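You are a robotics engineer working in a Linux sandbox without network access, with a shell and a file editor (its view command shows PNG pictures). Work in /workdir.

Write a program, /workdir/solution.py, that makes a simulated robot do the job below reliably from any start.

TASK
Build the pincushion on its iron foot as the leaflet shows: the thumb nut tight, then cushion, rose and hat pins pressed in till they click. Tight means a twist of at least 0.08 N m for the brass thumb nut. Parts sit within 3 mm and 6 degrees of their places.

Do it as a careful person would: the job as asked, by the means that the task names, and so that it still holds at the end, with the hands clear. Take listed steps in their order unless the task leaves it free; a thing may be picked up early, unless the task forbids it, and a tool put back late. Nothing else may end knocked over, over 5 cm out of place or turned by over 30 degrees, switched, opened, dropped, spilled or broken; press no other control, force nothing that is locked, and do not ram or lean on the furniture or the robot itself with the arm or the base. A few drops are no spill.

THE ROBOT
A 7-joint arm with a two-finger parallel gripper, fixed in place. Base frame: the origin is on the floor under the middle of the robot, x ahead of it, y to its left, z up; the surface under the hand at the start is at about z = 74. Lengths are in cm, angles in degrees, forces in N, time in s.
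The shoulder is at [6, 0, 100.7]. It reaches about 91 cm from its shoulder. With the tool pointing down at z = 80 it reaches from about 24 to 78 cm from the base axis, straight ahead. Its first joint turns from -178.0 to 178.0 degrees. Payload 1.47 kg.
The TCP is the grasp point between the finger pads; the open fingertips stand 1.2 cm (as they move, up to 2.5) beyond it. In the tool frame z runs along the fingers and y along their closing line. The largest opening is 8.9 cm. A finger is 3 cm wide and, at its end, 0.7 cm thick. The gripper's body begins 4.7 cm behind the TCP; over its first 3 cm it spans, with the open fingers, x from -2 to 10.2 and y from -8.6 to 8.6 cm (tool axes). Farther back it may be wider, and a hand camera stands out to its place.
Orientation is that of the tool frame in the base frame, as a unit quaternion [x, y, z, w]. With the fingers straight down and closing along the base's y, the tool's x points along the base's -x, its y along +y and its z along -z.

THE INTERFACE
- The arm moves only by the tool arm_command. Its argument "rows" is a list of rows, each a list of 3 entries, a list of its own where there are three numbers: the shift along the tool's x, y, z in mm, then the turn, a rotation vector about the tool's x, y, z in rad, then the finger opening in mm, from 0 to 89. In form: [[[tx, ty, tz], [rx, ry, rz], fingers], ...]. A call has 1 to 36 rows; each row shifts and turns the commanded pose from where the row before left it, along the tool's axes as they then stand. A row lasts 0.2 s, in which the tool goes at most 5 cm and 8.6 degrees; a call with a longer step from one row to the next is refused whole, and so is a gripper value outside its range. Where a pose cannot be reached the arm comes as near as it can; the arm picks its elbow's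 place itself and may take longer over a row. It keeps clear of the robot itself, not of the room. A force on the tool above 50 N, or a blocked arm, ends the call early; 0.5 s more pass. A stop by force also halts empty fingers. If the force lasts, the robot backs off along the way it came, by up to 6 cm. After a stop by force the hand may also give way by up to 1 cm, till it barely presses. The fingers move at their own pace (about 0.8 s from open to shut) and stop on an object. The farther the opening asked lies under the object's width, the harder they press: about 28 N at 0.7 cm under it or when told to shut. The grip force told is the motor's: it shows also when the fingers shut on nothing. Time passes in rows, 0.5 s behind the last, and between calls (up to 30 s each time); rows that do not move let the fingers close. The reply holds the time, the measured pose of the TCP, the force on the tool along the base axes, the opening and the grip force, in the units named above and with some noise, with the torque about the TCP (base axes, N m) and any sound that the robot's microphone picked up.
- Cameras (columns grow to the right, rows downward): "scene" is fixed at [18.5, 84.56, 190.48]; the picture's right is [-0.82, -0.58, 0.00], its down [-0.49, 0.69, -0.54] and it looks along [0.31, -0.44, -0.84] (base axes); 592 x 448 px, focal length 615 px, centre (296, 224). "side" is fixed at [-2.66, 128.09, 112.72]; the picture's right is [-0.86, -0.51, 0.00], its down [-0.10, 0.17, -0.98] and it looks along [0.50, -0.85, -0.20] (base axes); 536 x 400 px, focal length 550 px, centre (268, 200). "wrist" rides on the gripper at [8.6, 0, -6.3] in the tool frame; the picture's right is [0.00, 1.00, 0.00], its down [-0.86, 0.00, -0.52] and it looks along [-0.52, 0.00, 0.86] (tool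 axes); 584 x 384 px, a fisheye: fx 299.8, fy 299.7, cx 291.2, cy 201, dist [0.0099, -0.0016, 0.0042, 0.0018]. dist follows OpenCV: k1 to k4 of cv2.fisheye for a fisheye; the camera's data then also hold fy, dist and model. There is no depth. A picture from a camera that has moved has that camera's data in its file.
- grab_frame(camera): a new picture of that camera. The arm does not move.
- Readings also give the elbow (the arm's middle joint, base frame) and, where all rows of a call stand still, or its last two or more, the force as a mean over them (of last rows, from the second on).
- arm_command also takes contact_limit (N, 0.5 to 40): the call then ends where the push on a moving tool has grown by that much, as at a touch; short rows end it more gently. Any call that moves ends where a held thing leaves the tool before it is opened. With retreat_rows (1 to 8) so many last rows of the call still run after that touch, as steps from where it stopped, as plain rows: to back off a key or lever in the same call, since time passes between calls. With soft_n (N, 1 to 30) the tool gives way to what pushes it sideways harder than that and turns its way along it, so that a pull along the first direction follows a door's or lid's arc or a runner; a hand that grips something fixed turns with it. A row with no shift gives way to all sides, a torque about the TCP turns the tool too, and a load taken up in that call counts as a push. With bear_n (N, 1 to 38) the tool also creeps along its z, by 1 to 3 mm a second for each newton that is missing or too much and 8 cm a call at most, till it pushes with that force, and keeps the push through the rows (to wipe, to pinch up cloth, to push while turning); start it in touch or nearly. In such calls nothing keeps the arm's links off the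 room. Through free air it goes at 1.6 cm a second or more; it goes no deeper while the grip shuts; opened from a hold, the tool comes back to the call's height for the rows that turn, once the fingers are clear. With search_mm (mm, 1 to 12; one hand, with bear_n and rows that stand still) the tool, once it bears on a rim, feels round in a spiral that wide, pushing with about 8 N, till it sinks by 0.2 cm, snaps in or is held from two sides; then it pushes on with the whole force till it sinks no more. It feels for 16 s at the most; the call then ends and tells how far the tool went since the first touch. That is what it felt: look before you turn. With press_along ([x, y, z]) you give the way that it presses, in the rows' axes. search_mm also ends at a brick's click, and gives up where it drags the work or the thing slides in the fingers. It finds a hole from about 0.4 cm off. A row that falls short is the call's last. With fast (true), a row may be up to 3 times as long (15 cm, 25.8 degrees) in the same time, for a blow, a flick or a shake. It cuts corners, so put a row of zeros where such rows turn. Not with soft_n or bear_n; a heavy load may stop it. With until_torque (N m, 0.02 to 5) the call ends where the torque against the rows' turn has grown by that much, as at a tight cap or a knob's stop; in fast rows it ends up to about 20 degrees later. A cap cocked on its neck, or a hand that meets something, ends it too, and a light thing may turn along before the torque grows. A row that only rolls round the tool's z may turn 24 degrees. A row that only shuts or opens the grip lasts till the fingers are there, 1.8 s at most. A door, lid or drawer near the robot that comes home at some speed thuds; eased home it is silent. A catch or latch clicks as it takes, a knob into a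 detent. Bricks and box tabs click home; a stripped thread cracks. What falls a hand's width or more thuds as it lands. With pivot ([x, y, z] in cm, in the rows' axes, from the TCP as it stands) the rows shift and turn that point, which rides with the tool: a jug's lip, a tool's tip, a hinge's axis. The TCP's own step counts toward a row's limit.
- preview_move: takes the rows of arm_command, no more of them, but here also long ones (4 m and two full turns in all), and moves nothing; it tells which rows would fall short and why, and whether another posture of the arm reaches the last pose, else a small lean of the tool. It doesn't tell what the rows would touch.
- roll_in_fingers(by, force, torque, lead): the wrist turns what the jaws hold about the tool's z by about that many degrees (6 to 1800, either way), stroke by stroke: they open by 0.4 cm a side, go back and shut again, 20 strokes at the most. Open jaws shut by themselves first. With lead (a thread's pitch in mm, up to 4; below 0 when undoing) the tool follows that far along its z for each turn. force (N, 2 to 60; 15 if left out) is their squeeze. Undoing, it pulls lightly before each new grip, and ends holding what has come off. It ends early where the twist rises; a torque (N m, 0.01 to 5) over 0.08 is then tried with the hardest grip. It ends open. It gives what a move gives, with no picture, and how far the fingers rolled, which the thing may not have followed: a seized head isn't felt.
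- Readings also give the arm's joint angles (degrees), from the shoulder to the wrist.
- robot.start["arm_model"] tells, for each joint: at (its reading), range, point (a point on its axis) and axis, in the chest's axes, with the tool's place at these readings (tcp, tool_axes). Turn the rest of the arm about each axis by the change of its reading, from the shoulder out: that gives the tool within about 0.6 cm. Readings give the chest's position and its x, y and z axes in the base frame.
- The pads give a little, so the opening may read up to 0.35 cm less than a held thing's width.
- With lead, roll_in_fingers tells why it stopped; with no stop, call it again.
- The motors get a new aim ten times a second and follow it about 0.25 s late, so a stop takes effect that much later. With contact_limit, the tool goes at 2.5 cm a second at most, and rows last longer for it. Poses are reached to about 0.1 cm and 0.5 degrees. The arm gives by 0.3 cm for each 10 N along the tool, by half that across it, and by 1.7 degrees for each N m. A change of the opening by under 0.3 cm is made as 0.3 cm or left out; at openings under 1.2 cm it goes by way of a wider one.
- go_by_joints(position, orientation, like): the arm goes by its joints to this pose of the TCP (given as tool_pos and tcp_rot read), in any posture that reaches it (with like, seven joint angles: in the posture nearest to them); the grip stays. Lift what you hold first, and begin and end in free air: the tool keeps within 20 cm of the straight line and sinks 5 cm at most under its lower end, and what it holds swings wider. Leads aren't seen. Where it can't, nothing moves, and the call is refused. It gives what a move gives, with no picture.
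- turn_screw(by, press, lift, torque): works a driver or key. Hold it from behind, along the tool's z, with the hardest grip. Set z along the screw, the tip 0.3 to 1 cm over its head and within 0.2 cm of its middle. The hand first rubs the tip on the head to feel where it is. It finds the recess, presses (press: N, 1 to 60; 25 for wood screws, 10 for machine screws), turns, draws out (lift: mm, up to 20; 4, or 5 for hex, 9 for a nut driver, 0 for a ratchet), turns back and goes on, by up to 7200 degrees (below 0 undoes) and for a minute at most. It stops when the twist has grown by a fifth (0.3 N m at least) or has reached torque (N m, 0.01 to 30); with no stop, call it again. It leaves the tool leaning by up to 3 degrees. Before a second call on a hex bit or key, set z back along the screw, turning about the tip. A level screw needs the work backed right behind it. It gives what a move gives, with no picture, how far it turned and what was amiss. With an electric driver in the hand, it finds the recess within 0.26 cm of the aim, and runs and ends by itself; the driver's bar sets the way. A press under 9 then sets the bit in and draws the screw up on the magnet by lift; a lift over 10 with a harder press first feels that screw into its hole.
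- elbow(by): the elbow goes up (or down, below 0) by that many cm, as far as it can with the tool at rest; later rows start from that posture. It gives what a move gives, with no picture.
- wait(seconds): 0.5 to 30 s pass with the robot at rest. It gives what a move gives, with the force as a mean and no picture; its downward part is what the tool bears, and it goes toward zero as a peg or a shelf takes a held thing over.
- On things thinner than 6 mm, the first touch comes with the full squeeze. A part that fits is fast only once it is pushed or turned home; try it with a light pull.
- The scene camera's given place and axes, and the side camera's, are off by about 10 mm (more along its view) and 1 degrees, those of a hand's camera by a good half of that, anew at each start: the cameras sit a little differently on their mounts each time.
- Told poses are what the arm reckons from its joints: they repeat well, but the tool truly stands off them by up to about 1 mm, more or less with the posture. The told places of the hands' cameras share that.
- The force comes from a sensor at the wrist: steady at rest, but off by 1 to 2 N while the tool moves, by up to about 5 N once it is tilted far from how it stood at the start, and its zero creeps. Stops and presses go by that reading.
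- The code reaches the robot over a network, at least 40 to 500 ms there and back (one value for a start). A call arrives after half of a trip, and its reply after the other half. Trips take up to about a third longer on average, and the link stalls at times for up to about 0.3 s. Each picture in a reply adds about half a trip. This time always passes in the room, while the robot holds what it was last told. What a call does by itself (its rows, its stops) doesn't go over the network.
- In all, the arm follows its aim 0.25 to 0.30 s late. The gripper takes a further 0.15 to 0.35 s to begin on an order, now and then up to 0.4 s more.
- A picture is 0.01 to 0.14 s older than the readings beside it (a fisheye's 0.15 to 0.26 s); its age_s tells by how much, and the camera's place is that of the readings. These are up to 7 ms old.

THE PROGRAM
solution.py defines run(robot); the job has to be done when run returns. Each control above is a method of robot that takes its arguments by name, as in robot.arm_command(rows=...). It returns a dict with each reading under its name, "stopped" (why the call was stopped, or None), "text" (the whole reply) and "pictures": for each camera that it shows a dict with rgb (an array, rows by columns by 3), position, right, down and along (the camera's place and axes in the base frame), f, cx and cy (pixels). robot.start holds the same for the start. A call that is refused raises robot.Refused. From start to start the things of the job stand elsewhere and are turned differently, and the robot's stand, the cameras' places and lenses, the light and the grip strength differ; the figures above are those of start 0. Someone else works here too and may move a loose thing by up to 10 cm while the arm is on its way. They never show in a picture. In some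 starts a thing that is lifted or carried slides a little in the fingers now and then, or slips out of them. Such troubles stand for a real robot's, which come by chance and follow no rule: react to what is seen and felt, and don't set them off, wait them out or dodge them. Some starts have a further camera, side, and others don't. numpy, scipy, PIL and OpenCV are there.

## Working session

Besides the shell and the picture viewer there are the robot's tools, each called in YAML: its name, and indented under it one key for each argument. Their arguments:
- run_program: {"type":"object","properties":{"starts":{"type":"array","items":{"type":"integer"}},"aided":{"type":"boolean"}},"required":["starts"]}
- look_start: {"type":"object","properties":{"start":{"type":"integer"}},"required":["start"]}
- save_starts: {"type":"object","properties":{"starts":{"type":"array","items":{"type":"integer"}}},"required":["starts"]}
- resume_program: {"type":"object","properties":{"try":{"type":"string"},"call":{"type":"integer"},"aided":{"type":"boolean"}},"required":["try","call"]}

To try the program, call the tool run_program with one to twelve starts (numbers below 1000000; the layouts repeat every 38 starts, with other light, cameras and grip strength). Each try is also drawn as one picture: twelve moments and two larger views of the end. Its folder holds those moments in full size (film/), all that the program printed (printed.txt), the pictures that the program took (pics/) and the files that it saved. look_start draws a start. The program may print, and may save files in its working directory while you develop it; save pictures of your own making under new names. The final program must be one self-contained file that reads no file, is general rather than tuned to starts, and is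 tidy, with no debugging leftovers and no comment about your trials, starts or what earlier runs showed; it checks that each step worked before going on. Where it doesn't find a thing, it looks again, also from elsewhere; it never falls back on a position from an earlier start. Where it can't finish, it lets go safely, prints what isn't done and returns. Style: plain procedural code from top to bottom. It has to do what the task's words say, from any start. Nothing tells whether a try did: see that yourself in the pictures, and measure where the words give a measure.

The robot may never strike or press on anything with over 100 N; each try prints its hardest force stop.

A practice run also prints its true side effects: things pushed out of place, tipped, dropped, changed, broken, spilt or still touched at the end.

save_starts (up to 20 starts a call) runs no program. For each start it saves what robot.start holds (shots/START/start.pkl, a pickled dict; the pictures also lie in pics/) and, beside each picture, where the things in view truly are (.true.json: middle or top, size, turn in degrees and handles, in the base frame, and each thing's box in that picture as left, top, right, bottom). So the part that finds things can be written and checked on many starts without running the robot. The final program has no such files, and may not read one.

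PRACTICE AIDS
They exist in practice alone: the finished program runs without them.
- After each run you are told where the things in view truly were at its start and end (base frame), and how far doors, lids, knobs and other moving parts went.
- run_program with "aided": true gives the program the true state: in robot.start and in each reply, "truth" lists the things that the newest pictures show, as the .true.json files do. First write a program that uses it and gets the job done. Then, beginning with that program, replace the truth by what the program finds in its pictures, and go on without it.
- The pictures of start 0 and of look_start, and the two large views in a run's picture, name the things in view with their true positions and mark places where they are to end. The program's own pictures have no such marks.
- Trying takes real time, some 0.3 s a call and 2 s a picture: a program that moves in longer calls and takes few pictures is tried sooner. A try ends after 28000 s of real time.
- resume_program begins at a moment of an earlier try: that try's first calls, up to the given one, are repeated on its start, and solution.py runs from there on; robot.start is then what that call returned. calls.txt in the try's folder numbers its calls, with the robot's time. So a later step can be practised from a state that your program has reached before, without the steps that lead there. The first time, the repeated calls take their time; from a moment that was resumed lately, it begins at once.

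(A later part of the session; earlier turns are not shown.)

```bash
cd /workdir; cat src/c_room.py src/d_fit.py src/e_survey.py
```

```text
# ---------------------------------------------------------------- keeping clear of things

def fingertip(width):
    """How far the fingertips stand beyond the TCP at this opening."""
    return float(np.sqrt(5.5 ** 2 - (width / 2 - 0.9) ** 2) - 3.0)


def hand_balls(width):
    """The hand as balls (x, y, z, radius) in the tool frame."""
    finger = [(x, y, 0, 0) for x in (-1.5, 0, 1.5) for y in (0, 0.7)]
    finger += [(x, 0.37, back, 0.37) for x in (-1.15, -0.58, 0, 0.58, 1.15) for back in (0.37, 1.0, 1.7)]
    finger += [(x, 0.6, back, 0.6) for x in (-0.95, 0, 0.95) for back in (2.4, 3.3)]
    finger += [(x, y, back, r) for x in (-0.5, 0.5) for y, back, r in ((1.3, 4.4, 1.2), (2.5, 5.8, 1.7), (2.6, 7.6, 1.8))]
    balls = [(x, side * (width / 2 + y), fingertip(width) - back, r) for x, y, back, r in finger for side in (-1, 1)]
    balls += [(x, y, -5.45, 0.8) for x in (-1.2, -0.6, 0, 0.6, 1.2) for y in (-3, -2, -1, 0, 1, 2, 3)]
    balls += [(0, y, -7.2, 2.5) for y in (-3, 0, 3)]
    balls += [(0, y, z, 4.3) for y in (-1.5, 1.5) for z in (-10.5, -14)]
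    balls += [(-4, y, z, 2.6) for y in (-1.5, 1.5) for z in (-8.8, -11)]
    balls += [(8.9, 0, -6.8, 2.7), (7.4, 0, -9.5, 1.6), (6, 0, -11.3, 1.6), (4.6, 0, -13, 1.6)]
    balls += [(0, 0, z, 6.0) for z in (-19, -23, -27)]
    return np.array(balls)


def to_box(X, middle, half):
    d = np.abs(X - np.float32(middle)) - np.float32(half)
    return np.linalg.norm(np.maximum(d, 0), axis=-1) + np.minimum(d.max(-1), 0)


def to_cylinder(X, middle, axis, radius, half):
    d = X - np.float32(middle)
    h = d @ np.float32(axis)
    side, end = np.sqrt(np.maximum((d * d).sum(-1) - h * h, 0)) - radius, np.abs(h) - half
    return np.hypot(np.maximum(side, 0), np.maximum(end, 0)) + np.minimum(np.maximum(side, end), 0)


def to_ground(X):
    """Distance of points from the table and the board."""
    local = (X - np.float32(S['board'])) @ np.float32(S['board axes'])
    return np.minimum(local[..., 2] + BOARD[2], to_box(local, (0, 0, -BOARD[2]), BOARD))


def to_leaflet(X):
    local = (X - np.float32(S['leaflet'])) @ np.float32(S['leaflet axes'])
    lean = np.radians(LEAFLET[2])
    d = np.stack([local[..., 2] * np.sin(lean) - local[..., 0] * np.cos(lean),
                  np.abs(local[..., 1]) - S['leaflet reach'], local[..., 2] - LEAFLET[1]], -1)
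    return np.linalg.norm(np.maximum(d, 0), axis=-1) + np.minimum(d.max(-1), 0)


def to_things(X, but=()):
    """Distance of points from the leaflet, the foot and all parts but the named ones."""
    local = (X - np.float32(S['board'])) @ np.float32(S['board axes'])
    d = np.minimum(to_leaflet(X), to_box(local, (0, 0, 0), (5.2, 5.2, 1.4)))
    d = np.minimum(d, to_cylinder(local, (0, 0, 0), EZ, 3.4, 3.0))
    if 'rod' not in but:
        d = np.minimum(d, to_cylinder(X, S['rod'] - ROD / 2 * EZ, EZ, 0.4, ROD / 2))
    for name, (middle, axis) in S['poses'].items():
        if name not in but:
            d = np.minimum(d, to_cylinder(X, middle, axis, *size_of(name)))
    return d


def clearance(p, R, balls, but=()):
    """For each tool pose, the least gap between the balls and the ground, and between them and the things."""
    X = np.float32(p.reshape(-1, 1, 3) + balls[:, :3] @ np.swapaxes(R.reshape(-1, 3, 3), 1, 2))
    return (to_ground(X) - balls[:, 3]).min(1), (to_things(X, but) - balls[:, 3]).min(1)


def travel(robot, p, R):
    """Take the hand to a pose by the lowest route that is clear of everything; True on arrival."""
    goal, reached = inverse(p, R)
    if not reached[0]:
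        return False
    balls = np.vstack([hand_balls(S['width']), hand_balls(S['opening']), S['load']])
    but = [S['held']]
    ends = np.minimum(*clearance(np.array([S['p'], p]), np.array([S['R'], R]), balls, but))
    n = int(2 + max(np.abs(goal[0] - S['q']).max() / 6, np.linalg.norm(p - S['p']) / 3))
    t = np.linspace(0, 1, n)[:, None]
    axes = forward(S['q'] + t * (goal - S['q']))[1]
    axes[0], axes[-1] = S['R'], R
    routes = []
    for back, height in zip(*grid([0, 6, 14], [0, 12, 16, 20, 25, 31])):
        a, b = [np.array([e[0] - back, e[1], max(e[2], TABLE + height)]) for e in (S['p'], p)]
        up, down = np.linspace(S['p'], a, 9), np.linspace(b, p, 9)
        places = np.vstack([up, a + t * (b - a), down])
        turns = np.concatenate([[S['R']] * 9, axes, [R] * 9])
        away = np.linalg.norm(places[:, None] - [S['p'], p], axis=2)
        wanted = np.minimum(1.6, (np.minimum(ends, 0.5) - 0.1 + 0.15 * away).min(1))
        lack = (wanted - np.minimum(*clearance(places, turns, balls, but))).max()
        if lack < 0 and (np.linalg.norm(forward(inverse(places, turns)[0])[0] - places, axis=1) < 0.2).all():
            routes.append((a, b))
            break
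    if not routes:
        return False
    a, b = routes[0]
    poses = [(a, S['R'])] * 2 + list(zip(a + t * (b - a), axes))[1:] + [(b, R), (p, R)]
    poses = [pose for i, pose in enumerate(poses) if (i > 1 or np.linalg.norm(a - S['p']) > 0.1)]
    return send(robot, rows_through(poses, 3.2) + rest_rows(3)) and np.linalg.norm(S['p'] - p) < 0.6


def viewpoints(target, distances, elevations, count, seen=()):
    """Reachable tool poses that look at the target from well spread directions."""
    bearing, elevation, distance = grid(np.arange(0, 360, 15), elevations, distances)
    R = turn(EZ, bearing) @ turn(EY, elevation - 59.0) @ DOWN
    look = R @ S['lens axes'][:, 2]
    p = target - distance[:, None] * look - R @ S['lens place']
    sight = target - look[:, None] * np.linspace(4.5, 16, 24)[:, None]
    good = (np.minimum(*clearance(p, R, hand_balls(WIDE))) > 2.0) & (to_things(sight, ['rod']).min(1) > 0.6)
    if not good.any():
        return []
    p, R, look, distance = p[good], R[good], look[good], distance[good]
    q, good = inverse(p, R)
    seen, chosen, last = list(seen), [], S['q']
    while len(chosen) < count and good.any():
        spread = np.min([np.minimum(angle(look, s), 55) for s in seen], 0) if seen else 0
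        worth = spread - 0.04 * np.abs(q - last).sum(1) - 1.5 * distance - 0.3 * np.abs(q[:, 4])
        k = np.argmax(np.where(good, worth, -np.inf))
        good &= angle(look, look[k]) > 12
        seen.append(look[k])
        chosen.append(k)
        last = q[k]
    chosen.sort(key=lambda k: q[k, 6] * -np.sign(S['q'][6]))
    return [(p[k], R[k]) for k in chosen]


# ---------------------------------------------------------------- seeing the parts

MIX = np.float32([[0.3, 0.5, 0.2], [-1, -0.15, 1], [-0.73, 0.98, -0.28]]).T   # from log colours to tones
SHADOW = (-0.38, -0.13, -0.005, 0.1, 0.05, 0.005)                                # what a shadow adds to a tone
FOCAL = 450.0                       # focal length of the straightened cut-outs that parts are matched in
SHEET = 128                         # points in a part's drawing, for its edges and for its faces each


def likeness(tone, material, change=0):
    """Log likelihood of the tones for a material."""
    mean, spread = np.float32(np.add(TONES[material], change)).reshape(2, 3)
    return -4 * np.log1p((((tone - mean) / spread) ** 2).sum(-1) / 5) - np.log(spread).sum()


def backdrop(view):
    """What the picture would show without the parts, as names of materials, and where that is the board's top."""
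    rows, columns = np.indices(view['rgb'].shape[:2])[:, ::2, ::2] + 0.5
    flat = np.stack([(columns - view['cx']) / view['f'], (rows - view['cy']) / view['fy']], -1)
    theta = np.linspace(0, 1.5, 60)
    bent = theta * np.polyval(np.r_[view['dist'][::-1], 1], theta ** 2)
    theta = np.interp(np.linalg.norm(flat, axis=-1), bent, theta)[..., None]
    place, axes = lens_of(view)
    rays = np.concatenate([unit(flat) * np.sin(theta), np.cos(theta)], -1) @ axes.T

    def hits(origin, frame, middle, half):
        ends = (np.array([-1, 1])[:, None, None, None] * half + middle - (place - origin) @ frame) / (rays @ frame + 1e-12)
        return np.maximum(ends.min(0).max(-1), 0) < ends.max(0).min(-1)

    board = S['board'], S['board axes']
    names = np.where(hits(*board, (0, 0, -BOARD[2]), (30, 46, 0.01)), 'table', 'any').astype('U6')
    names[hits(*board, (0, 0, -BOARD[2] / 2), (BOARD[0] + 0.05, BOARD[1] + 0.05, BOARD[2] / 2))] = 'border'
    names[hits(*board, (0, 0, 0), (BOARD[0] - 0.7, BOARD[1] - 0.7, 0.01))] = 'lilac'
    leaning = S['leaflet axes'] @ turn(EY, LEAFLET[2])
    names[hits(S['leaflet'], leaning, (1, 0, 15.3), (1, LEAFLET[0] + 0.2, 15.3))] = 'any'
    for half in ((5.1, 5.1, 1.2), (2.5, 2.5, 3), (0.5, 0.5, ROD + 0.2)):
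        names[hits(*board, (0, 0, half[2] / 2), np.multiply(half, (1, 1, 0.5)))] = 'any'
    return names.repeat(2, 0).repeat(2, 1), hits(*board, (0, 0, 0), (BOARD[0], BOARD[1], 0.01)).repeat(2, 0).repeat(2, 1)


def study(view):
    """Add to the view its tones under even light and how well the bare work place explains them."""
    if 'maps' in view:
        return view['maps']
    names, on_board = backdrop(view)
    free = open_pixels(view)
    names[free == 0] = 'black'
    tone = view['log'] @ MIX
    plain = (names == 'lilac') | (names == 'table')
    light = tone - np.where((names == 'lilac')[..., None], TONES['lilac'][:3], TONES['table'][:3])
    usual = np.median(light[plain], 0) if plain.any() else np.median(light, (0, 1))
    weight = plain * np.exp(-(((light - usual) / [0.6, 0.25, 0.06]) ** 2).sum(-1))
    sums = cv2.resize(np.float32(np.dstack([(light - usual) * weight[..., None], weight])), None, fx=0.25, fy=0.25,
                      interpolation=cv2.INTER_AREA)
    sums = cv2.resize(cv2.GaussianBlur(sums, (0, 0), 7), free.shape[::-1])
    tone = np.float32(tone - usual - sums[..., :3] / (sums[..., 3:] + 0.03))
    bare = np.full(free.shape, -99, np.float32)
    for material in np.unique(names[::4, ::4]):
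        near = cv2.dilate(np.uint8(names == material), np.ones((3, 3))) > 0
        bare[near] = np.max([bare[near], likeness(tone[near], material),
                             likeness(tone[near], material, SHADOW) - 1], 0)
    if view['holding']:
        free = np.pad(np.ones_like(free[4:-4, 4:-4]), 4)
    view['maps'] = np.dstack([tone, np.maximum(bare, likeness(tone, 'any') - 3), free, on_board & (names != 'any')]).astype(np.float32)
    return view['maps']


def evidence(maps, material):
    """How much better the material explains each pixel than the bare work place does."""
    return np.tanh((likeness(maps[..., :3], material) - maps[..., 3]) / 3) * maps[..., 4]


def drawings(kind, distance):
    """For each height of view, points on the part's visible edges and faces, with the viewer towards its +x."""
    if (kind, distance) in S['drawings']:
        return S['drawings'][kind, distance]
    corners, materials = profile_of(kind), [point[2] for point in PROFILES[kind]]
    runs = np.roll(corners, -1, 0) - corners
    lengths, normals = np.linalg.norm(runs, axis=1), unit(runs)[:, ::-1] * [1, -1]
    marked = (angle(normals, np.roll(normals, 1, 0)) > 40) | (np.array(materials) != np.roll(materials, 1))
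    solid = cv2.erode(cv2.fillPoly(np.zeros((800, 400), np.uint8), [np.int32(corners * 100 + [0, 400])], 1), np.ones((5, 5)))
    counts = np.ceil(lengths / 0.15).astype(int)
    run = np.repeat(np.arange(len(runs)), counts)
    spots = corners[run] + runs[run] * np.concatenate([(np.arange(n) + 0.5) / n for n in counts])[:, None]
    ring = np.radians(np.arange(3, 360, 6.0))

    def spun(flat, bearing):
        return np.stack([flat[:, 0] * np.cos(bearing), flat[:, 0] * np.sin(bearing), flat[:, 1]], -1)

    def pick(points, weights, eye):
        keep = np.flatnonzero(weights > 0)
        path = points[keep, None] + unit(eye - points[keep])[:, None] * (0.06 * 1.16 ** np.arange(32))[:, None]
        cells = np.int32(np.clip([100 * path[..., 2] + 400, 100 * np.hypot(path[..., 0], path[..., 1])], 0, [[[799]], [[399]]]))
        keep = keep[~solid[cells[0], cells[1]].any(1)]
        total = np.cumsum(weights[keep])
        return keep[np.searchsorted(total, (np.arange(SHEET) + 0.5) / SHEET * total[-1])], total[-1]

    sheets = []
    for height in np.radians(np.arange(-90, 91, 5)):
        eye = distance * np.array([np.cos(height) + 1e-3, 0, np.sin(height)])
        i, bearing = grid(np.arange(len(corners)), ring)
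        rims = spun(corners[i], bearing)
        before, after = [(spun(normals[j], bearing) * (eye - rims)).sum(1) > 0 for j in (i - 1, i)]
        rim_lengths = corners[i, 0] * np.radians(6) * ((before != after) | (marked[i] & before))
        cosine = (spots[:, 0] - normals[run, 1] * (eye[2] - spots[:, 1]) / (normals[run, 0] + 1e-9)) / eye[0]
        j, side = grid(np.arange(len(run)), [-1, 1])
        grazed = side * np.arccos(np.clip(cosine[j], -1, 1))
        edges = np.vstack([rims, spun(spots[j], grazed)])
        ways = np.vstack([unit(np.cross(EZ, rims)), spun(unit(runs)[run[j]], grazed)])
        weights = np.r_[rim_lengths, ((lengths / counts)[run] * (np.abs(cosine) < 1) * (normals[run, 0] > 0))[j]]
        e, length = pick(edges, weights * np.linalg.norm(np.cross(ways, unit(eye - edges)), axis=1), eye)
        j, bearing = grid(np.arange(len(run)), ring)
        faces = spun(spots[j], bearing)
        facing = (spun(normals[run[j]], bearing) * unit(eye - faces)).sum(1)
        f, area = pick(faces, facing * spots[j, 0] * np.radians(6) * (lengths / counts)[run[j]], eye)
        shades = np.searchsorted(sorted(set(materials)), materials)[run[j[f]]]
        sheets.append((np.float32(np.vstack([edges[e], edges[e] + 0.01 * ways[e], faces[f]])), shades, length, area))
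    S['drawings'][kind, distance] = [np.array(column) for column in zip(*sheets)]
    return S['drawings'][kind, distance]


def cut_out(view, kind, middle, reach):
    """The view round a spot, straightened, as maps of edges and of materials at three grades of blur."""
    place = lens_of(view)[0]
    ahead, distance = unit(middle - place), np.linalg.norm(middle - place)
    axes = np.stack([across(ahead), np.cross(ahead, across(ahead)), ahead], 1)
    n = int(reach * FOCAL / distance)
    spots = np.moveaxis(np.indices((2 * n + 1, 2 * n + 1))[::-1], 0, -1)
    pixels = project(view, place + np.dstack([spots - n, np.full(spots.shape[:2], FOCAL)]) @ axes.T)
    maps = np.dstack([sample(study(view)[..., i:i + 3].copy(), pixels) for i in (0, 3)])
    maps[..., 4] = maps[..., 4] > 0.99
    if maps[n // 2:-n // 2, n // 2:-n // 2, 4].mean() < 0.4:
        return None
    tone = cv2.GaussianBlur(maps[..., :3] * np.float32([1, 0.6, 1.6]), (0, 0), 0.9)
    gy, gx = np.gradient(tone, axis=(0, 1))
    doubled = ((gx + 1j * gy) ** 2).sum(-1)
    slope, bearing = np.float32(np.sqrt(np.abs(doubled))), np.angle(doubled)
    step = np.dstack([np.cos(bearing / 2), np.sin(bearing / 2)])
    ridge = (slope >= sample(slope, spots + step)) & (slope > sample(slope, spots - step))
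    edges = ridge * slope ** 2 / (slope ** 2 + 0.018 ** 2) * cv2.erode(maps[..., 4], np.ones((5, 5)))
    edges = np.float32(edges[..., None] * np.dstack([np.cos(bearing), np.sin(bearing)]))
    shades = [evidence(maps, material) for material in sorted({point[2] for point in PROFILES[kind]})]
    grades = []
    for blur in np.maximum(np.array([0.25, 0.11, 0.04]) * FOCAL / distance, [2.5, 1.8, 1.2]):
        grades.append((np.dstack([cv2.GaussianBlur(edges, (0, 0), blur) * np.float32(2.2 * blur), maps[..., 4:]]),
                       np.vstack([np.dstack([cv2.GaussianBlur(s, (0, 0), 0.6 * blur), maps[..., 5]]) for s in shades])))
    sheets = drawings(kind, min((12, 19, 32), key=lambda d: abs(d - distance)))
    return {'place': place, 'axes': axes, 'n': n, 'grades': grades, 'sheets': sheets}


def agreement(cut, grade, poses):
    """For poses (middle and axis): the part's edges and colours found in the cut-out, and how much of it is in sight."""
    middle, axis = poses[:, :3], unit(poses[:, 3:])
    eye = cut['place'] - middle
    side = unit(np.cross(axis, eye))
    frame = np.stack([np.cross(side, axis), side, axis], 1)
    points, shades, length, area = cut['sheets']
    k = np.int32(np.round((180 - angle(eye, axis)) / 5))
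    frame = np.concatenate([frame @ cut['axes'], frame[..., 2:]], 2)
    Y = points[k] @ np.float32(frame) + np.float32(np.c_[-eye @ cut['axes'], middle[:, 2] - S['board'][2]])[:, None]
    pixels = np.clip(Y[..., :2] / Y[..., 2:3] * np.float32(FOCAL) + cut['n'], 0, 2 * cut['n'])
    low = Y[..., 3] < -0.05
    dx, dy = np.moveaxis(pixels[:, SHEET:2 * SHEET] - pixels[:, :SHEET], -1, 0)
    c, s, free, board = np.moveaxis(sample(cut['grades'][grade][0], pixels[:, :SHEET]), -1, 0)
    free = free * (1 - board * low[:, :SHEET])
    edges = (free * (np.clip((c * (dy * dy - dx * dx) - 2 * s * dx * dy) / (dx * dx + dy * dy + 1e-9), -0.2, 1) - 0.15)).mean(1)
    pixels[:, 2 * SHEET:, 1] += shades[k] * (2 * cut['n'] + 1)
    shade, board = np.moveaxis(sample(cut['grades'][grade][1], pixels[:, 2 * SHEET:]), -1, 0)
    colours = (shade * (1 - board * low[:, 2 * SHEET:])).mean(1)
    return np.array([edges * length[k] / length.mean(), colours * area[k] / area.mean(), free.mean(1)])


def climb(score, starts, spread, rounds, tries):
    """Evolution of each start towards a higher score; spread is the matrix that shapes the first trial steps."""
    x, shape = np.array(starts), np.tile(np.eye(6), (len(starts), 1, 1))
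    ranks = np.log(tries // 5 + 0.5) - np.log(np.arange(1, tries // 5 + 1))
    ranks /= ranks.sum()
    for _ in range(rounds):
        noise = S['dice'].standard_normal((len(x), tries // 2, 6))
        steps = np.concatenate([noise, -noise], 1) @ np.swapaxes(np.linalg.cholesky(shape), 1, 2)
        order = np.argsort(-score((x[:, None] + steps @ spread).reshape(-1, 6)).reshape(len(x), -1), 1)
        best = np.take_along_axis(steps, order[:, :len(ranks), None], 1)
        x = x + ranks @ best @ spread
        x[:, 3:] = unit(x[:, 3:])
        shape = 0.45 * shape + 0.55 * np.swapaxes(best, 1, 2) @ (ranks[:, None] * best) + 1e-6 * np.eye(6)
    values = score(x)
    return x[np.argsort(-values)], -np.sort(-values)


def sphere(count):
    height = 1 - (np.arange(count) + 0.5) * 2 / count
    bearing = np.arange(count) * np.pi * (3 - np.sqrt(5))
    return np.stack([np.sqrt(1 - height ** 2) * np.cos(bearing), np.sqrt(1 - height ** 2) * np.sin(bearing), height], 1)


def gap_under(kind, poses):
    """How far the part would hover over the table or the board in these poses; below zero it would cut into them."""
    corners, axis = profile_of(kind), unit(poses[:, 3:])
    side = unit(np.cross(axis, EZ + 1e-4 * EX))
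    bearing = np.radians(np.arange(0, 360, 22.5))[:, None, None]
    spokes = np.cos(bearing) * side + np.sin(bearing) * np.cross(axis, side)
    points = poses[:, :3] + corners[:, 0, None, None, None] * spokes + corners[:, 1, None, None, None] * axis
    return to_ground(points).min((0, 1))


def fit(name, views, pose, spread, anyhow=False, prior=None):
    """The part's pose near a guess: middle and axis, and the support by edges and by colours; None if out of sight.

    spread shapes the search steps. With anyhow, every direction of the axis is tried. prior rates poses beforehand.
    """
    kind = kind_of(name)
    wide = np.linalg.norm(spread[:3], axis=1).max()
    cuts = [cut_out(view, kind, pose[:3], np.linalg.norm(size_of(kind)) + 0.4 + 2.5 * wide) for view in views]
    cuts = [cut for cut in cuts if cut]
    if not cuts:
        return None

    def scorer(grade, colour):
        def score(poses):
            found = sum(agreement(cut, grade, poses) for cut in cuts) / len(cuts)
            return found[0] + colour * found[1] + (prior(poses) if prior else 0)
        return score

    starts = np.tile(pose, (3, 1))
    if anyhow:
        axes = np.vstack([[EZ, EZ, -EZ], sphere(36)])
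        starts = climb(scorer(0, 1.2), np.c_[np.tile(pose[:3], (len(axes), 1)), axes], spread, 3, 16)[0][:9]
    starts = climb(scorer(0, 1.0), starts, spread * (0.5 if anyhow else 1), 4, 30)[0][:4]
    starts = climb(scorer(1, 0.7), starts, spread * 0.12 / wide, 5, 30)[0][:2]
    starts = climb(scorer(2, 0.5), starts, spread * 0.05 / wide, 9, 40)[0]
    edges, colours, sight = sum(agreement(cut, 2, starts[:1]) for cut in cuts)[:, 0]
    return starts[0], edges / max(sight, 0.5), colours / max(sight, 0.5)


def steps_of(name, shift, lean):
    """Search steps of this size in place, and of this many cm at the part's rim in its direction."""
    return np.diag([shift] * 3 + [lean / np.linalg.norm(size_of(name))] * 3)


# ---------------------------------------------------------------- looking round

def look_round(robot, target, distances, elevations, count, seen=()):
    """Pictures of the target from several sides."""
    views = []
    for p, R in viewpoints(target, distances, elevations, count, seen):
        if travel(robot, p, R):
            views.append(look(robot))
    return views


def survey(robot):
    """Pictures that show the whole work place, each spot from several sides."""
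    views = []
    for along, count in ((0, 3), (18, 3), (-18, 3)):
        views += look_round(robot, S['board'] + [-1, along, 0], [33, 37], [55, 70, 85], count)
    return views


def settle_arm(robot, p, R):
    """Go by joints to a pose in free air, so that the arm takes its elbow-up posture."""
    q, _ = inverse(p, R)
    note(robot.go_by_joints(position=p.tolist(), orientation=Rotation.from_matrix(R).as_quat().tolist(), like=q[0].tolist()))


def begin(robot):
    """Take in the first readings and find the board in the first pictures."""
    start = robot.start
    S.update({'arm': start['arm_model'], 'chest': np.array(start['chest position'], float), 'clicks': 0,
              'opening': WIDE, 'held': None, 'load': np.zeros((0, 4)), 'poses': {}, 'lens shift': np.zeros(6)})
    note(start)
    views = [dict(view_of(picture), width=S['width'], p=S['p'], R=S['R']) for picture in start['pictures'].values()]
    place, axes = next(view['told'] for view in views if 'dist' in view)
    S['lens place'], S['lens axes'] = (place - S['p']) @ S['R'], S['R'].T @ axes
    middle = find_board(views)
    set_board(middle, 0.0)
    S['leaflet'], S['leaflet axes'], S['leaflet reach'] = middle + [BOARD[0], 0, -BOARD[2]], np.eye(3), 60.0
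    settle_arm(robot, np.array([0.7 * middle[0], 0.7 * middle[1], TABLE + 32]), turn(EZ, 90.0) @ DOWN)
    views = survey(robot)
    set_board(find_board(views), 0.0)
    ok = measure_board(views)
    measure_leaflet(views)
    return views, ok
```

```bash
cd /workdir; cat dev/dbg.py dev/lib.py dev/evalfit.py dev/collect2.py dev/rose1.py
```

```text
import pickle, time
np.set_printoptions(precision=2,suppress=True,linewidth=200)
LOGF=open('dbg.txt','w')
def dbg(*a):
    LOGF.write(' '.join(str(x) for x in a)+'\n'); LOGF.flush()
LOG=[]
_look=look
def look(robot):
    class P:
        def grab_frame(self,**k):
            self.r=robot.grab_frame(**k); return self.r
    pr=P(); v=_look(pr)
    if pr.r.get('truth') is not None:
        S['truth']=pr.r['truth']
    LOG.append(dict({k:x for k,x in v.items() if k not in('rgb','log')},tag=S.get('tag'),truth=pr.r.get('truth'),at=(S['p'],S['R'],S['q']),time=S.get('time'),held=S.get('held'),n=len(LOG)))
    v['n']=len(LOG)-1
    return v
_note=note
def note(r):
    S['time']=r['time_s']; S['reply']=r
    return _note(r)
def dump():
    pickle.dump(dict(views=LOG,S={k:v for k,v in S.items() if k not in('reply','views','models')}),open('log.pkl','wb'))
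_travel=travel
def travel(robot,p,R):
    t=S['time']; ok=_travel(robot,p,R)
    q=inverse(p,R)[0][0]
    dbg('travel',ok,f"t{S['time']:.0f} dt{S['time']-t:.1f}",p,'q',np.round(q).astype(int),'dq',np.round(S['q']-q).astype(int),'e',S['p']-p,S['reply']['stopped'] or '')
    return ok
import sys,glob,pickle,json
import numpy as np
from PIL import Image
np.set_printoptions(precision=2,suppress=True,linewidth=170)
for _f in sorted(glob.glob('/workdir/src/*.py')): exec(compile(open(_f).read(),_f,'exec'))
_D={}
FULL={'lace':'lace bobbin','collar':'pearl collar','green':'green bobbin','tin':'tart tin','nut':'thumb nut','cushion':'cushion','rose':'rose','pin a':'hat pin','pin b':'hat pin'}
NAMES={'lace bobbin':'lace','pearl collar':'collar','green ribbon bobbin':'green','tart tin':'tin','brass thumb nut':'nut','velvet cushion':'cushion','ivory paper rose':'rose','pearl hat pin':'pin'}
def load(d,keep_poses=False):
    L=pickle.load(open(d+'/log.pkl','rb')); S.clear(); S.update(L['S']); S['drawings']=_D; S['dice']=np.random.default_rng(0)
    files=sorted(glob.glob(d+'/pics/*_wrist.png'),key=lambda f:int(f.split('/')[-1].split('_')[0]))[1:]
    files=files[len(files)-len(L['views']):]
    V=[]
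    for v,f in zip(L['views'],files):
        v=dict(v,rgb=np.array(Image.open(f).convert('RGB')),file=f)
        v.setdefault('holding',None)
        V.append(view_of(v))
    if not keep_poses: S['poses']={}
    return V
def truths(V):
    T={}
    for v in V:
        for t in v['truth'] or []:
            n=NAMES.get(t['name'],t['name'])
            if n=='pin': n+=' a' if t['centre'][1]>S['board'][1]-22 else ' b'
            T[n]=t
    return T
def crop_frame(v,c,up=EZ):
    place,_=lens_of(v); d=unit(c-place); r=unit(np.cross(d,up)); u=np.cross(r,d)
    return place,d,r,u,np.linalg.norm(c-place)
def crop(v,c,half,n=240,up=EZ,gain=True):
    place,d,r,u,D=crop_frame(v,c,up)
    g=(np.arange(n)+.5-n/2)/n*2*half
    X=c+g[None,:,None]*r-g[:,None,None]*u
    im=cv2.remap(v['rgb'],np.float32(project(v,X)),None,cv2.INTER_CUBIC)
    if gain: im=np.clip(im*(235/np.percentile(im,99.5)),0,255).astype(np.uint8)
    return np.ascontiguousarray(im)
def to_crop(v,c,half,X,n=240,up=EZ):
    place,d,r,u,D=crop_frame(v,c,up); Y=X-place; s=D/(Y@d)
    return np.stack([(Y@r)*s,-(Y@u)*s],-1)/(2*half)*n+n/2-.5
def sheet(ims,cols,out='/tmp/a.png'):
    ims=list(ims)+[np.zeros_like(ims[0])]*(-len(ims)%cols)
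    Image.fromarray(np.vstack([np.hstack(ims[i:i+cols]) for i in range(0,len(ims),cols)])).save(out)
def vtruth(v,name):
    return truths([v]).get(name)

def overlay(v,kind,pose,half=None,n=240,c=None):
    c=pose[:3] if c is None else c; half=half or np.linalg.norm(size_of(kind))+.4
    im=crop(v,c,half,n); place=lens_of(v)[0]; eye=place-pose[:3]; axis=unit(pose[3:]); side=unit(np.cross(axis,eye))
    sh=drawings(kind,min((12, 19, 32), key=lambda d: abs(d - np.linalg.norm(eye))))
    P=sh[0][int(round((180-angle(eye,axis))/5))][:SHEET]@np.stack([np.cross(side,axis),side,axis])+pose[:3]
    for u in to_crop(v,c,half,P,n): cv2.circle(im,tuple(np.int32(np.round(u*4))),3,(0,255,255),-1,cv2.LINE_AA,2)
    return im
exec(open('/workdir/dev/lib.py').read())
import time
from multiprocessing import Pool
cv2.setNumThreads(1)
names=sys.argv[2].split(',') if len(sys.argv)>2 else ['lace','collar','green','tin','nut','cushion','rose','pin a']
def job(d):
    V=load(d); out=[]
    for n in names:
        W=[v for v in V if v['tag']==n]; 
        if not W: continue
        t=vtruth(W[-1],n); c=np.array(t['centre']); kind=FULL[n]
        t0=time.time()
        pose,e,col=fit(kind,W,np.r_[c+S['dice'].normal(0,.3,3),EZ],steps_of(kind,.35,.4),True)
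        out.append((d,n,pose,c,t['tilt'],e,col,time.time()-t0,gap_under(kind,pose[None])[0],[overlay(v,kind,pose,n=160) for v in W[:2]],S['board'][:2]-np.round(S['board'][:2]*2)/2))
    return out
if __name__=='__main__':
    with Pool(2) as P: R=sum(P.map(job,sorted(glob.glob(sys.argv[1]))),[])
    pickle.dump([r[:9] for r in R],open('/tmp/fits.pkl','wb'))
    ims=[]
    for n in names:
        X=[r for r in R if r[1]==n]
        E_=np.array([r[2][:3]-r[3] for r in X]); T=np.array([angle(r[2][3:],EZ)-r[4] for r in X])
        print(f'{n:8s} bias',np.median(E_,0),'max',abs(E_).max(0),'tilt',np.round(T,0).astype(int),'edge %.2f/%.2f col %.2f/%.2f t %.1f'%(min(r[5] for r in X),np.median([r[5] for r in X]),min(r[6] for r in X),np.median([r[6] for r in X]),np.mean([r[7] for r in X])),'gap %.2f %.2f'%(min(r[8] for r in X),max(r[8] for r in X)))
        ims+=[r[9][0] for r in X][:12]
    sheet(ims,12)
NAMES={'lace bobbin':('lace',2.3,2.2),'pearl collar':('collar',1.5,.6),'green ribbon bobbin':('green',1.8,1.5),'tart tin':('tin',3,.6),'brass thumb nut':('nut',1.3,1.1),'velvet cushion':('cushion',2.9,1.9),'ivory paper rose':('rose',1.6,1.1),'pearl hat pin':('pin',.9,3)}
def size_of(name):
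    r,h=[v[1:] for v in NAMES.values() if v[0]==name.split()[0]][0]
    return r+.5,h+.5
def run(robot):
    S['tag']='survey'
    try:
        views,ok=begin(robot)
        dbg(ok,len(views),S['lens shift'],S['board'],S['leaflet'])
        for v in LOG:
            for t in v['truth']:
                if t['name'] in NAMES:
                    n=NAMES[t['name']][0]
                    if n=='pin': n+=' a' if t['centre'][1]>S['board'][1]-22 else ' b'
                    S['poses'][n]=(np.array(t['centre']),EZ)
        def ring(n,c,els,step,dist):
            S['tag']=n; k=0
            for el,dip in els:
                P=[]
                for b in np.arange(0,360,step)+k*step/3:
                  for d in dist:
                    R=turn(EZ,b)@turn(EY,el-59.+dip)@DOWN
                    lk=R@S['lens axes']@turn(EX,-dip)[:,2]
                    p=c-d*lk-R@S['lens place']
                    q,ok=inverse(p,R)
                    if ok[0] and min(clearance(p,R,hand_balls(WIDE)))[0]>.9: P.append((q[0,6],p,R)); break
                P.sort(key=lambda x:x[0]*(-1)**k); k+=1
                for _,p,R in P:
                    if travel(robot,p,R): look(robot)
        ring('rose',S['poses']['rose'][0],[(12,32),(22,30),(35,20),(60,0),(85,0)],30,[14,16,18,21,24])
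        for n in ('green','collar','tin','nut','cushion','pin a'):
            ring(n,S['poses'][n][0],[(15,30)],60,[16,18,21,24])
        ring('rod',S['rod']-2*EZ,[(15,10)],90,[15,18,21])
    finally:
        dump()
def size_of(name): return 1,1
def tr(r,name): return [(t['centre'],t['yaw'],t['tilt']) for t in r['truth'] if t['name']==name]
def run(robot):
    start=robot.start
    S.update({'arm': start['arm_model'], 'chest': np.array(start['chest position'], float), 'clicks': 0,'opening': WIDE})
    note(start); name='ivory paper rose'
    c=np.array(tr(start,name)[0][0]); base=c[2]-1.1
    settle_arm(robot,c+[0,0,22],turn(EZ,60.)@DOWN)
    for i,yaw in enumerate([60,80,100,120,140,160,180,200,220,240]):
        R=turn(EZ,float(yaw))@DOWN; z=base+.35+fingertip(2.9); S['opening']=4.6
        move(robot,np.array([c[0],c[1],z+4]),R,rest=3); t=tr(robot.grab_frame(camera='wrist'),name); 
        c=np.array(t[0][0])
        if t[0][2]>10: dbg('fell',t); break
        move(robot,np.array([c[0],c[1],z]),R,step=1,rest=2,contact_limit=5); f0=S['force']
        set_fingers(robot,2.35); set_fingers(robot,2.35); f1=S['force']-f0; w=S['width']; ff=S['reply']['finger_force']
        move(robot,np.array([c[0],c[1],z+1.5]),R,step=.5,rest=3); t1=tr(robot.grab_frame(camera='wrist'),name)
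        set_fingers(robot,1.2); set_fingers(robot,1.2); t2=tr(robot.grab_frame(camera='wrist'),name)
        dbg(yaw,'rel',(yaw-t[0][1])%180,t,f1,w,ff,t1,S['width'],S['reply']['finger_force'],t2)
        move(robot,np.array([c[0],c[1],z-.5]),R,step=.1,contact_limit=1.5)
        set_fingers(robot,4.6)
```

```bash
cd /workdir; cat dev/base.py; cat dev/refine.py dev/carve.py dev/tones.py; cat runs/015_start42/dbg.txt; ls runs/013_start40; ls shots | head -3; ls shots/0 shots/0/pics; cat shots/0/pics/*scene.true.json | head -80
```

```text
import numpy as np, cv2, pickle, time
from scipy.spatial.transform import Rotation as Rot

DOWN = np.diag([-1.0, 1.0, -1.0])
S = {}
def rz(d): return Rot.from_euler('z', d, degrees=True).as_matrix()
def ry(d): return Rot.from_euler('y', d, degrees=True).as_matrix()
def rx(d): return Rot.from_euler('x', d, degrees=True).as_matrix()
def note(r):
    S['r'] = r
    S['p'] = np.array(r['tool_pos'], float)
    S['R'] = Rot.from_quat(r['tcp_rot']).as_matrix()
    S['q'] = np.array(r['joint angles'], float)
    return r
def forward(q):
    m = S['arm']
    q = np.atleast_2d(q)
    n = len(q)
    R = np.tile(np.eye(3), (n, 1, 1)); t = np.tile(S['chest'], (n, 1))
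    points, axes = [], []
    for j in range(7):
        o, a = np.array(m['point'][j]), np.array(m['axis'][j]); a = a / np.linalg.norm(a)
        points.append(R @ o + t); axes.append(R @ a)
        R = R @ Rot.from_rotvec(np.radians(q[:, j] - m['at'][j])[:, None] * a).as_matrix()
        t = points[-1] - R @ o
    return R @ np.array(m['tcp']) + t, R @ np.array(m['tool_axes']).T, np.stack(points, 1), np.stack(axes, 1)
def inverse(p, R, seed=None, rounds=30):
    p = np.atleast_2d(p); R = R.reshape(-1, 3, 3); n = len(p)
    lim = np.array(S['arm']['range'])
    if seed is None:
        w = p - 24 * R[:, :, 2] - S['chest'] - S['arm']['point'][0]
        q = np.tile([0., 15, 0, 85, 0, 70, 0], (n, 1)); q[:, 0] = np.degrees(np.arctan2(w[:, 1], w[:, 0]))
        D = np.swapaxes(forward(q)[1], 1, 2) @ R
        q[:, 6] = np.degrees(np.arctan2(D[:, 1, 0] - D[:, 0, 1], D[:, 0, 0] + D[:, 1, 1]))
    else:
        q = np.array(np.broadcast_to(seed, (n, 7)), float)
    for i in range(rounds):
        p1, R1, pts, axes = forward(q)
        e = np.hstack([p - p1, 25 * Rot.from_matrix(R @ np.swapaxes(R1, 1, 2)).as_rotvec()])
        J = np.concatenate([np.cross(axes, p1[:, None] - pts), 25 * axes], 2)
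        w = np.array([1, 1, .3, 1, 1, 1, 1])[:, None]
        dq = (J * w) @ np.linalg.solve(np.swapaxes(J, 1, 2) @ (J * w) + 2 * np.eye(6), e[..., None])
        dq = np.degrees(dq[..., 0])
        q += dq / np.maximum(1, np.abs(dq).max(1, keepdims=True) / 25)
        q[:, :6] = np.clip(q[:, :6], lim[:6, 0] + 4, lim[:6, 1] - 4)
    q[:, 6] = (q[:, 6] + 180) % 360 - 180
    return q, (np.linalg.norm(e, axis=1) < .05) & (np.abs(q[:, 6]) < 170)
def rows_to(p0, R0, p1, R1, g, step=4.0, turn=8.0):
    rv = Rot.from_matrix(R0.T @ R1).as_rotvec()
    n = int(max(1, np.ceil(np.linalg.norm(p1 - p0) / step), np.ceil(np.degrees(np.linalg.norm(rv)) / turn)))
    rows = []
    R = R0
    for i in range(n):
        rows.append([(R.T @ (p1 - p0) / n * 10).tolist(), (rv / n).tolist(), float(g)])
        R = R @ Rot.from_rotvec(rv / n).as_matrix()
    return rows
def move(robot, p, R=None, g=None, step=4.0, still=0, **kw):
    R = S['R'] if R is None else R
    if g is not None: S['g'] = g
    rows = rows_to(S['p'], S['R'], np.array(p, float), R, S['g'], step)
    rows += [[[0,0,0],[0,0,0],float(S['g'])]] * still
    for i in range(0, len(rows), 36):
        r = note(robot.arm_command(rows=rows[i:i+36], **kw))
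        if r['stopped']: break
    return r
def begin(robot):
    note(robot.start); S['g']=89; S['arm']=robot.start['arm_model']; S['chest']=np.array(robot.start['chest position']); S['log']=[]
def goj(robot,p,R):
    q,ok=inverse(np.array(p,float),R)
    if not ok[0]: print('no ik',p,np.round(q)); return False
    try:
        r=note(robot.go_by_joints(position=[float(x) for x in p],orientation=Rot.from_matrix(R).as_quat().tolist(),like=q[0].tolist()))
    except robot.Refused as e:
        print('refused',e); return False
    print('goj',r['time_s'],np.round(p,1),np.round(q[0]),r['joint angles'],r['stopped'],np.round(S['p']-p,2))
    return True
def snap(robot,tag,cam='wrist'):
    r=robot.grab_frame(camera=cam); r['at']={k:v for k,v in S['r'].items() if k!='truth'}
    S['log'].append((tag,r))
    return r
def dump(): pickle.dump(S['log'],open('log.pkl','wb'))
def tip(w): return float(np.sqrt(5.5**2-(w/2-0.9)**2)-3.0)
def say(tag,r):
    extra=[l for l in r['text'].split('\n') if l.split(':')[0] not in ('time_s','tool_pos','tcp_rot','contact_force','wrist_torque','width','finger_force','joint angles','elbow','chest position','chest axes',"joints allow a turn about the tool's z of")]
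    print(tag,'t',r['time_s'],r['tool_pos'],'F',r['contact_force'],'T',r['wrist_torque'],'w',r['width'],r['finger_force'],'j7',r['joint angles'][6],r['stopped'],extra)
def stay(robot,n=2,g=None,**kw):
    if g is not None: S['g']=g
    return note(robot.arm_command(rows=[[[0,0,0],[0,0,0],float(S['g'])]]*n,**kw))
def tr(r,name): return [(t['centre'],t['yaw'],t['tilt']) for t in r['truth'] if t['name']==name]
LOGF=open('dbg.txt','w')
def print(*a):
    LOGF.write(' '.join(str(x) for x in a)+'\n'); LOGF.flush()
exec(open('/workdir/dev/lib.py').read())
from multiprocessing import Pool
cv2.setNumThreads(1)
def job(n):
    kind=FULL[n]; items=[]
    for d in ['runs/012_start43','runs/012_start63','runs/013_start42','runs/013_start47','runs/013_start49','runs/013_start58','runs/013_start50','runs/013_start53','runs/013_start41']:
        V=load(d); W=[v for v in V if v['tag']==n]; t=vtruth(W[-1],n); c=np.array(t['centre'])
        pose,e,col=fit(kind,W,np.r_[c,EZ],steps_of(kind,.2,.3),t['tilt']>1)
        if t['tilt']<1: pose[3:]=EZ; pose[2]=(S['board'][2] if t['foot_top_z'][0]>74.5 else S['board'][2]-1.1)+size_of(kind)[1]+(.3 if n=='pin a' else 0)
        items.append([pose,t['tilt']<1,[cut_out(v,kind,pose[:3],np.linalg.norm(size_of(kind))+.6) for v in W],S['board'].copy()])
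    H=size_of(kind)[1]; ring=np.radians(np.arange(0,360,4.))
    r,h=np.arange(0.1,size_of(kind)[0]+.25,.02),np.arange(-H-.2,H+.25,.02)
    acc=np.zeros((len(h),len(r))); cnt=0
    for pose,up,cuts,_ in items:
        a=unit(pose[3:]); e1=across(a); e2=np.cross(a,e1)
        sp=np.cos(ring)[:,None]*e1+np.sin(ring)[:,None]*e2; tg=np.cross(a,sp)
        X=pose[:3]+h[:,None,None,None]*a+r[None,:,None,None]*sp
        for cut in cuts:
            if not cut: continue
            def pr(X):
                Y=np.float32((X-cut['place'])@cut['axes']); return Y[...,:2]/Y[...,2:]*FOCAL+cut['n']
            u=pr(X); dd=pr(X+.01*tg)-u; dx,dy=dd[...,0],dd[...,1]
            m=sample(cut['grades'][2][0],u); acc+=np.clip((m[...,0]*(dy*dy-dx*dx)-2*m[...,1]*dx*dy)/(dx*dx+dy*dy+1e-9),-.2,1).mean(-1); cnt+=1
    acc/=cnt
    pk=(acc==cv2.dilate(acc,np.ones((7,7))))&(acc>.12)
    print(n,[(round(r[j],2),round(h[i]+H,2),round(acc[i,j],2)) for i,j in zip(*np.nonzero(pk))].__repr__().replace('np.float64','').replace('((','(').replace('), (',', ').replace('))',')'))
    im=cv2.applyColorMap(np.uint8(np.clip(acc/acc.max(),0,1)*255),cv2.COLORMAP_VIRIDIS)[::-1,:,::-1]; im=cv2.resize(im,None,fx=2,fy=2)
    P=profile_of(kind); cv2.polylines(im,[np.int32(np.c_[(P[:,0]-.1)*100,(h[-1]-P[:,1])*100])],True,(255,0,0),1)
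    out=np.zeros((660,320,3),np.uint8); out[:im.shape[0],:im.shape[1]]=im[:660,:320]; return out
if __name__=='__main__':
    with Pool(2) as P: sheet(P.map(job,['lace','collar','green','tin','nut','cushion','pin a']),7)
exec(open('/workdir/dev/lib.py').read())
g=np.arange(-1.9,1.91,.04); z=np.arange(0,2.41,.04)
X=np.stack(np.meshgrid(g,g,z,indexing='ij'),-1)
out=[]; ims=[]
for d in ('runs/014_start42','runs/014_start58'):
    V=load(d); W=[v for v in V if v['tag']=='rose']; t=vtruth(W[0],'rose'); c=np.array(t['centre']); c[2]=S['board'][2]
    R=turn(EZ,t['yaw']); vals=[]
    for v in W:
        maps=study(v); e=np.max([evidence(maps,m) for m in ('petal','bud','stem')],0); e[maps[...,4]<1]=1
        u=project(v,X@R.T+c); val=sample(np.float32(e-1),u)+1; vals.append(val.astype(np.float16))
        if len(ims)<16: ims.append(crop(dict(v,rgb=np.uint8(np.dstack([e*127+128]*3))),c+[0,0,1.1],2.2,gain=False))
    vals=np.sort(np.array(vals),0); occ=vals[2].astype(np.float32)>0; out.append(occ)
    print(len(W),t['yaw'],'stem',X[:,:,8:14][occ[:,:,8:14]].mean(0),X[occ].min(0),X[occ].max(0))
    top=np.where(occ,X[...,2],0).max(2); bot=np.where(occ,X[...,2],2.4).min(2)
    for im in (top,bot):
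        ims.append(cv2.resize(cv2.applyColorMap(np.uint8(im.T[::-1]/2.4*255),cv2.COLORMAP_TURBO)[...,::-1],(240,240),interpolation=cv2.INTER_NEAREST))
    for ax in (0,1):
        im=np.zeros((96,96,3),np.uint8); im[:61]=np.uint8(np.clip(occ.sum(ax).T[::-1]*4+60*occ.any(ax).T[::-1],0,255))[...,None]; ims.append(cv2.resize(im,(240,240)))
np.save('/tmp/occ.npy',np.array(out)); sheet(ims,8)
exec(open('/workdir/dev/lib.py').read())
from collections import defaultdict
D=defaultdict(list)
for d in sorted(glob.glob('runs/013_*')):
    V=load(d)
    for v in V:
        maps=study(v); names,_=backdrop(v); fr=open_pixels(v)
        for k in ('lilac','table','border','any'):
            x=maps[...,:3][(names==k)&(fr>0)]; D[k].append(x[::37])
        m=cv2.erode(np.uint8(fr==0),np.ones((19,19)))[200:370,100:480]; D['black'].append(maps[200:370,100:480,:3][m>0][::37])
        for n,t in truths([v]).items():
            if n not in FULL or t['tilt']>2 or (v['tag']!=n): continue
            kind=FULL[n]; c=np.array(t['centre']); eye=lens_of(v)[0]-c; side=unit(np.cross(EZ,eye))
            sh=drawings(kind,19); k=int(round((180-angle(eye,EZ))/5))
            P=sh[0][k][2*SHEET:]@np.stack([np.cross(side,EZ),side,EZ])+c
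            x=sample(maps[...,:3].copy(),project(v,P)); ok=sample(fr,project(v,P))>.99
            for i,mat in enumerate(sorted({p[2] for p in PROFILES[kind]})):
                D[mat+' '+n].append(x[ok&(sh[1][k]==i)])
for k in sorted(D):
    x=np.vstack(D[k])
    if len(x)<20: continue
    med=np.median(x,0); print(f'{k:16s}',len(x),med,1.48*np.median(abs(x-med),0),'sd',x.std(0),'cor',np.corrcoef(x.T)[[0,0,1],[1,2,2]])
60 rel 150.0 [([54.2, 27.1, 76.2], 90.0, 0)] [0.1 0.1 0.4] 2.97 13.3 [([54.1, 27.2, 77.7], 91.0, 1)] 2.9 26.5 [([54.1, 27.2, 77.7], 91.0, 0)]
80 rel 169.0 [([54.2, 27.2, 76.2], 91.0, 0)] [ 0.  -0.1  0.2] 3.18 21.4 [([54.2, 27.2, 77.8], 91.0, 1)] 3.18 26.8 [([54.2, 27.2, 77.8], 91.0, 1)]
100 rel 9.0 [([54.1, 27.1, 76.2], 91.0, 0)] [ 0.  -0.1  0.1] 3.18 22.1 [([54.1, 27.1, 77.6], 91.0, 0)] 3.15 27.7 [([54.1, 27.1, 77.6], 91.0, 0)]
120 rel 29.0 [([54.1, 27.1, 76.2], 91.0, 0)] [ 0.  -0.1  0.1] 2.9 14.4 [([54.1, 27.1, 77.7], 90.0, 0)] 2.9 26.5 [([54.1, 27.1, 77.7], 90.0, 0)]
140 rel 50.0 [([54.1, 27.1, 76.2], 90.0, 0)] [0. 0. 0.] 2.9 13.5 [([54.0, 27.2, 77.7], 90.0, 1)] 2.87 26.5 [([54.0, 27.2, 77.7], 90.0, 1)]
160 rel 70.0 [([54.1, 27.1, 76.2], 90.0, 0)] [0.4 0.  0.6] 3.01 15.4 [([54.1, 27.2, 77.6], 91.0, 1)] 2.97 26.6 [([54.1, 27.2, 77.6], 91.0, 1)]
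180 rel 89.0 [([54.1, 27.2, 76.2], 91.0, 0)] [-0.1 -0.1  0. ] 2.97 14.5 [([54.1, 27.2, 77.7], 90.0, 2)] 2.9 26.0 [([54.1, 27.2, 77.7], 90.0, 2)]
fell [([53.5, 26.7, 76.0], 91.0, 39)]
calls.txt
dbg.txt
film
film.png
log.pkl
pics
printed.txt
solution.py
0
1
10
shots/0:
pics
start.pkl

shots/0/pics:
000_scene.json
000_scene.png
000_scene.true.json
000_side.json
000_side.png
000_side.true.json
000_wrist.json
000_wrist.png
000_wrist.true.json
{"time_s": 0.0, "things": [{"name": "lace bobbin", "centre": [61.4, 42.5, 77.3], "size": [4.6, 4.4, 4.4], "yaw": -100.0, "tilt": 0, "foot_top_z": [75.1, 79.5], "box": [228, 255, 252, 283]}, {"name": "pearl collar", "centre": [55.1, 48.5, 75.7], "size": [3.0, 2.9, 1.2], "yaw": 18.0, "tilt": 0, "foot_top_z": [75.1, 76.3], "box": [240, 302, 254, 317]}, {"name": "green ribbon bobbin", "centre": [71.8, 25.5, 76.6], "size": [3.6, 3.4, 3.0], "yaw": -177.0, "tilt": 0, "foot_top_z": [75.1, 78.1], "box": [242, 184, 258, 204]}, {"name": "tart tin", "centre": [68.8, 17.4, 75.7], "size": [5.9, 5.9, 1.2], "yaw": -7.0, "tilt": 0, "foot_top_z": [75.1, 76.3], "box": [269, 167, 294, 190]}, {"name": "brass thumb nut", "centre": [73.2, 9.7, 75.0], "size": [2.5, 2.5, 2.1], "yaw": 106.0, "tilt": 0, "foot_top_z": [74.0, 76.1], "box": [281, 145, 291, 157]}, {"name": "velvet cushion", "centre": [64.9, -2.6, 75.9], "size": [5.8, 5.8, 3.8], "yaw": 142.0, "tilt": 1, "foot_top_z": [74.0, 77.9], "box": [330, 119, 354, 145]}, {"name": "ivory paper rose", "centre": [47.3, 51.9, 76.2], "size": [3.0, 3.3, 2.2], "yaw": 146.0, "tilt": 0, "foot_top_z": [75.1, 77.3], "box": [260, 335, 275, 349]}, {"name": "pearl hat pin", "centre": [54.0, 8.5, 78.4], "size": [1.4, 1.4, 6.0], "yaw": -90.0, "tilt": 0, "foot_top_z": [75.4, 81.4], "box": [354, 168, 360, 182]}, {"name": "pearl hat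 pin", "centre": [54.0, 3.7, 78.4], "size": [1.4, 1.4, 6.0], "yaw": -90.0, "tilt": 0, "foot_top_z": [75.4, 81.4], "box": [365, 154, 371, 169]}, {"name": "cream t-shirt", "centre": [59.3, -34.1, 77.2], "corners": [[49.2, -29.0, 74.4], [64.0, -45.8, 74.8], [69.2, -38.5, 74.2], [52.2, -24.1, 74.4]], "top_z": 85.1, "own_corners": [[51.4, -34.5, 74.1], [58.6, -33.7, 74.1], [64.2, -43.9, 74.1], [53.8, -26.4, 74.1]], "lies_open": 0.21, "neck": [67.7, -36.3, 74.5], "box": [394, 37, 456, 106]}]}
```

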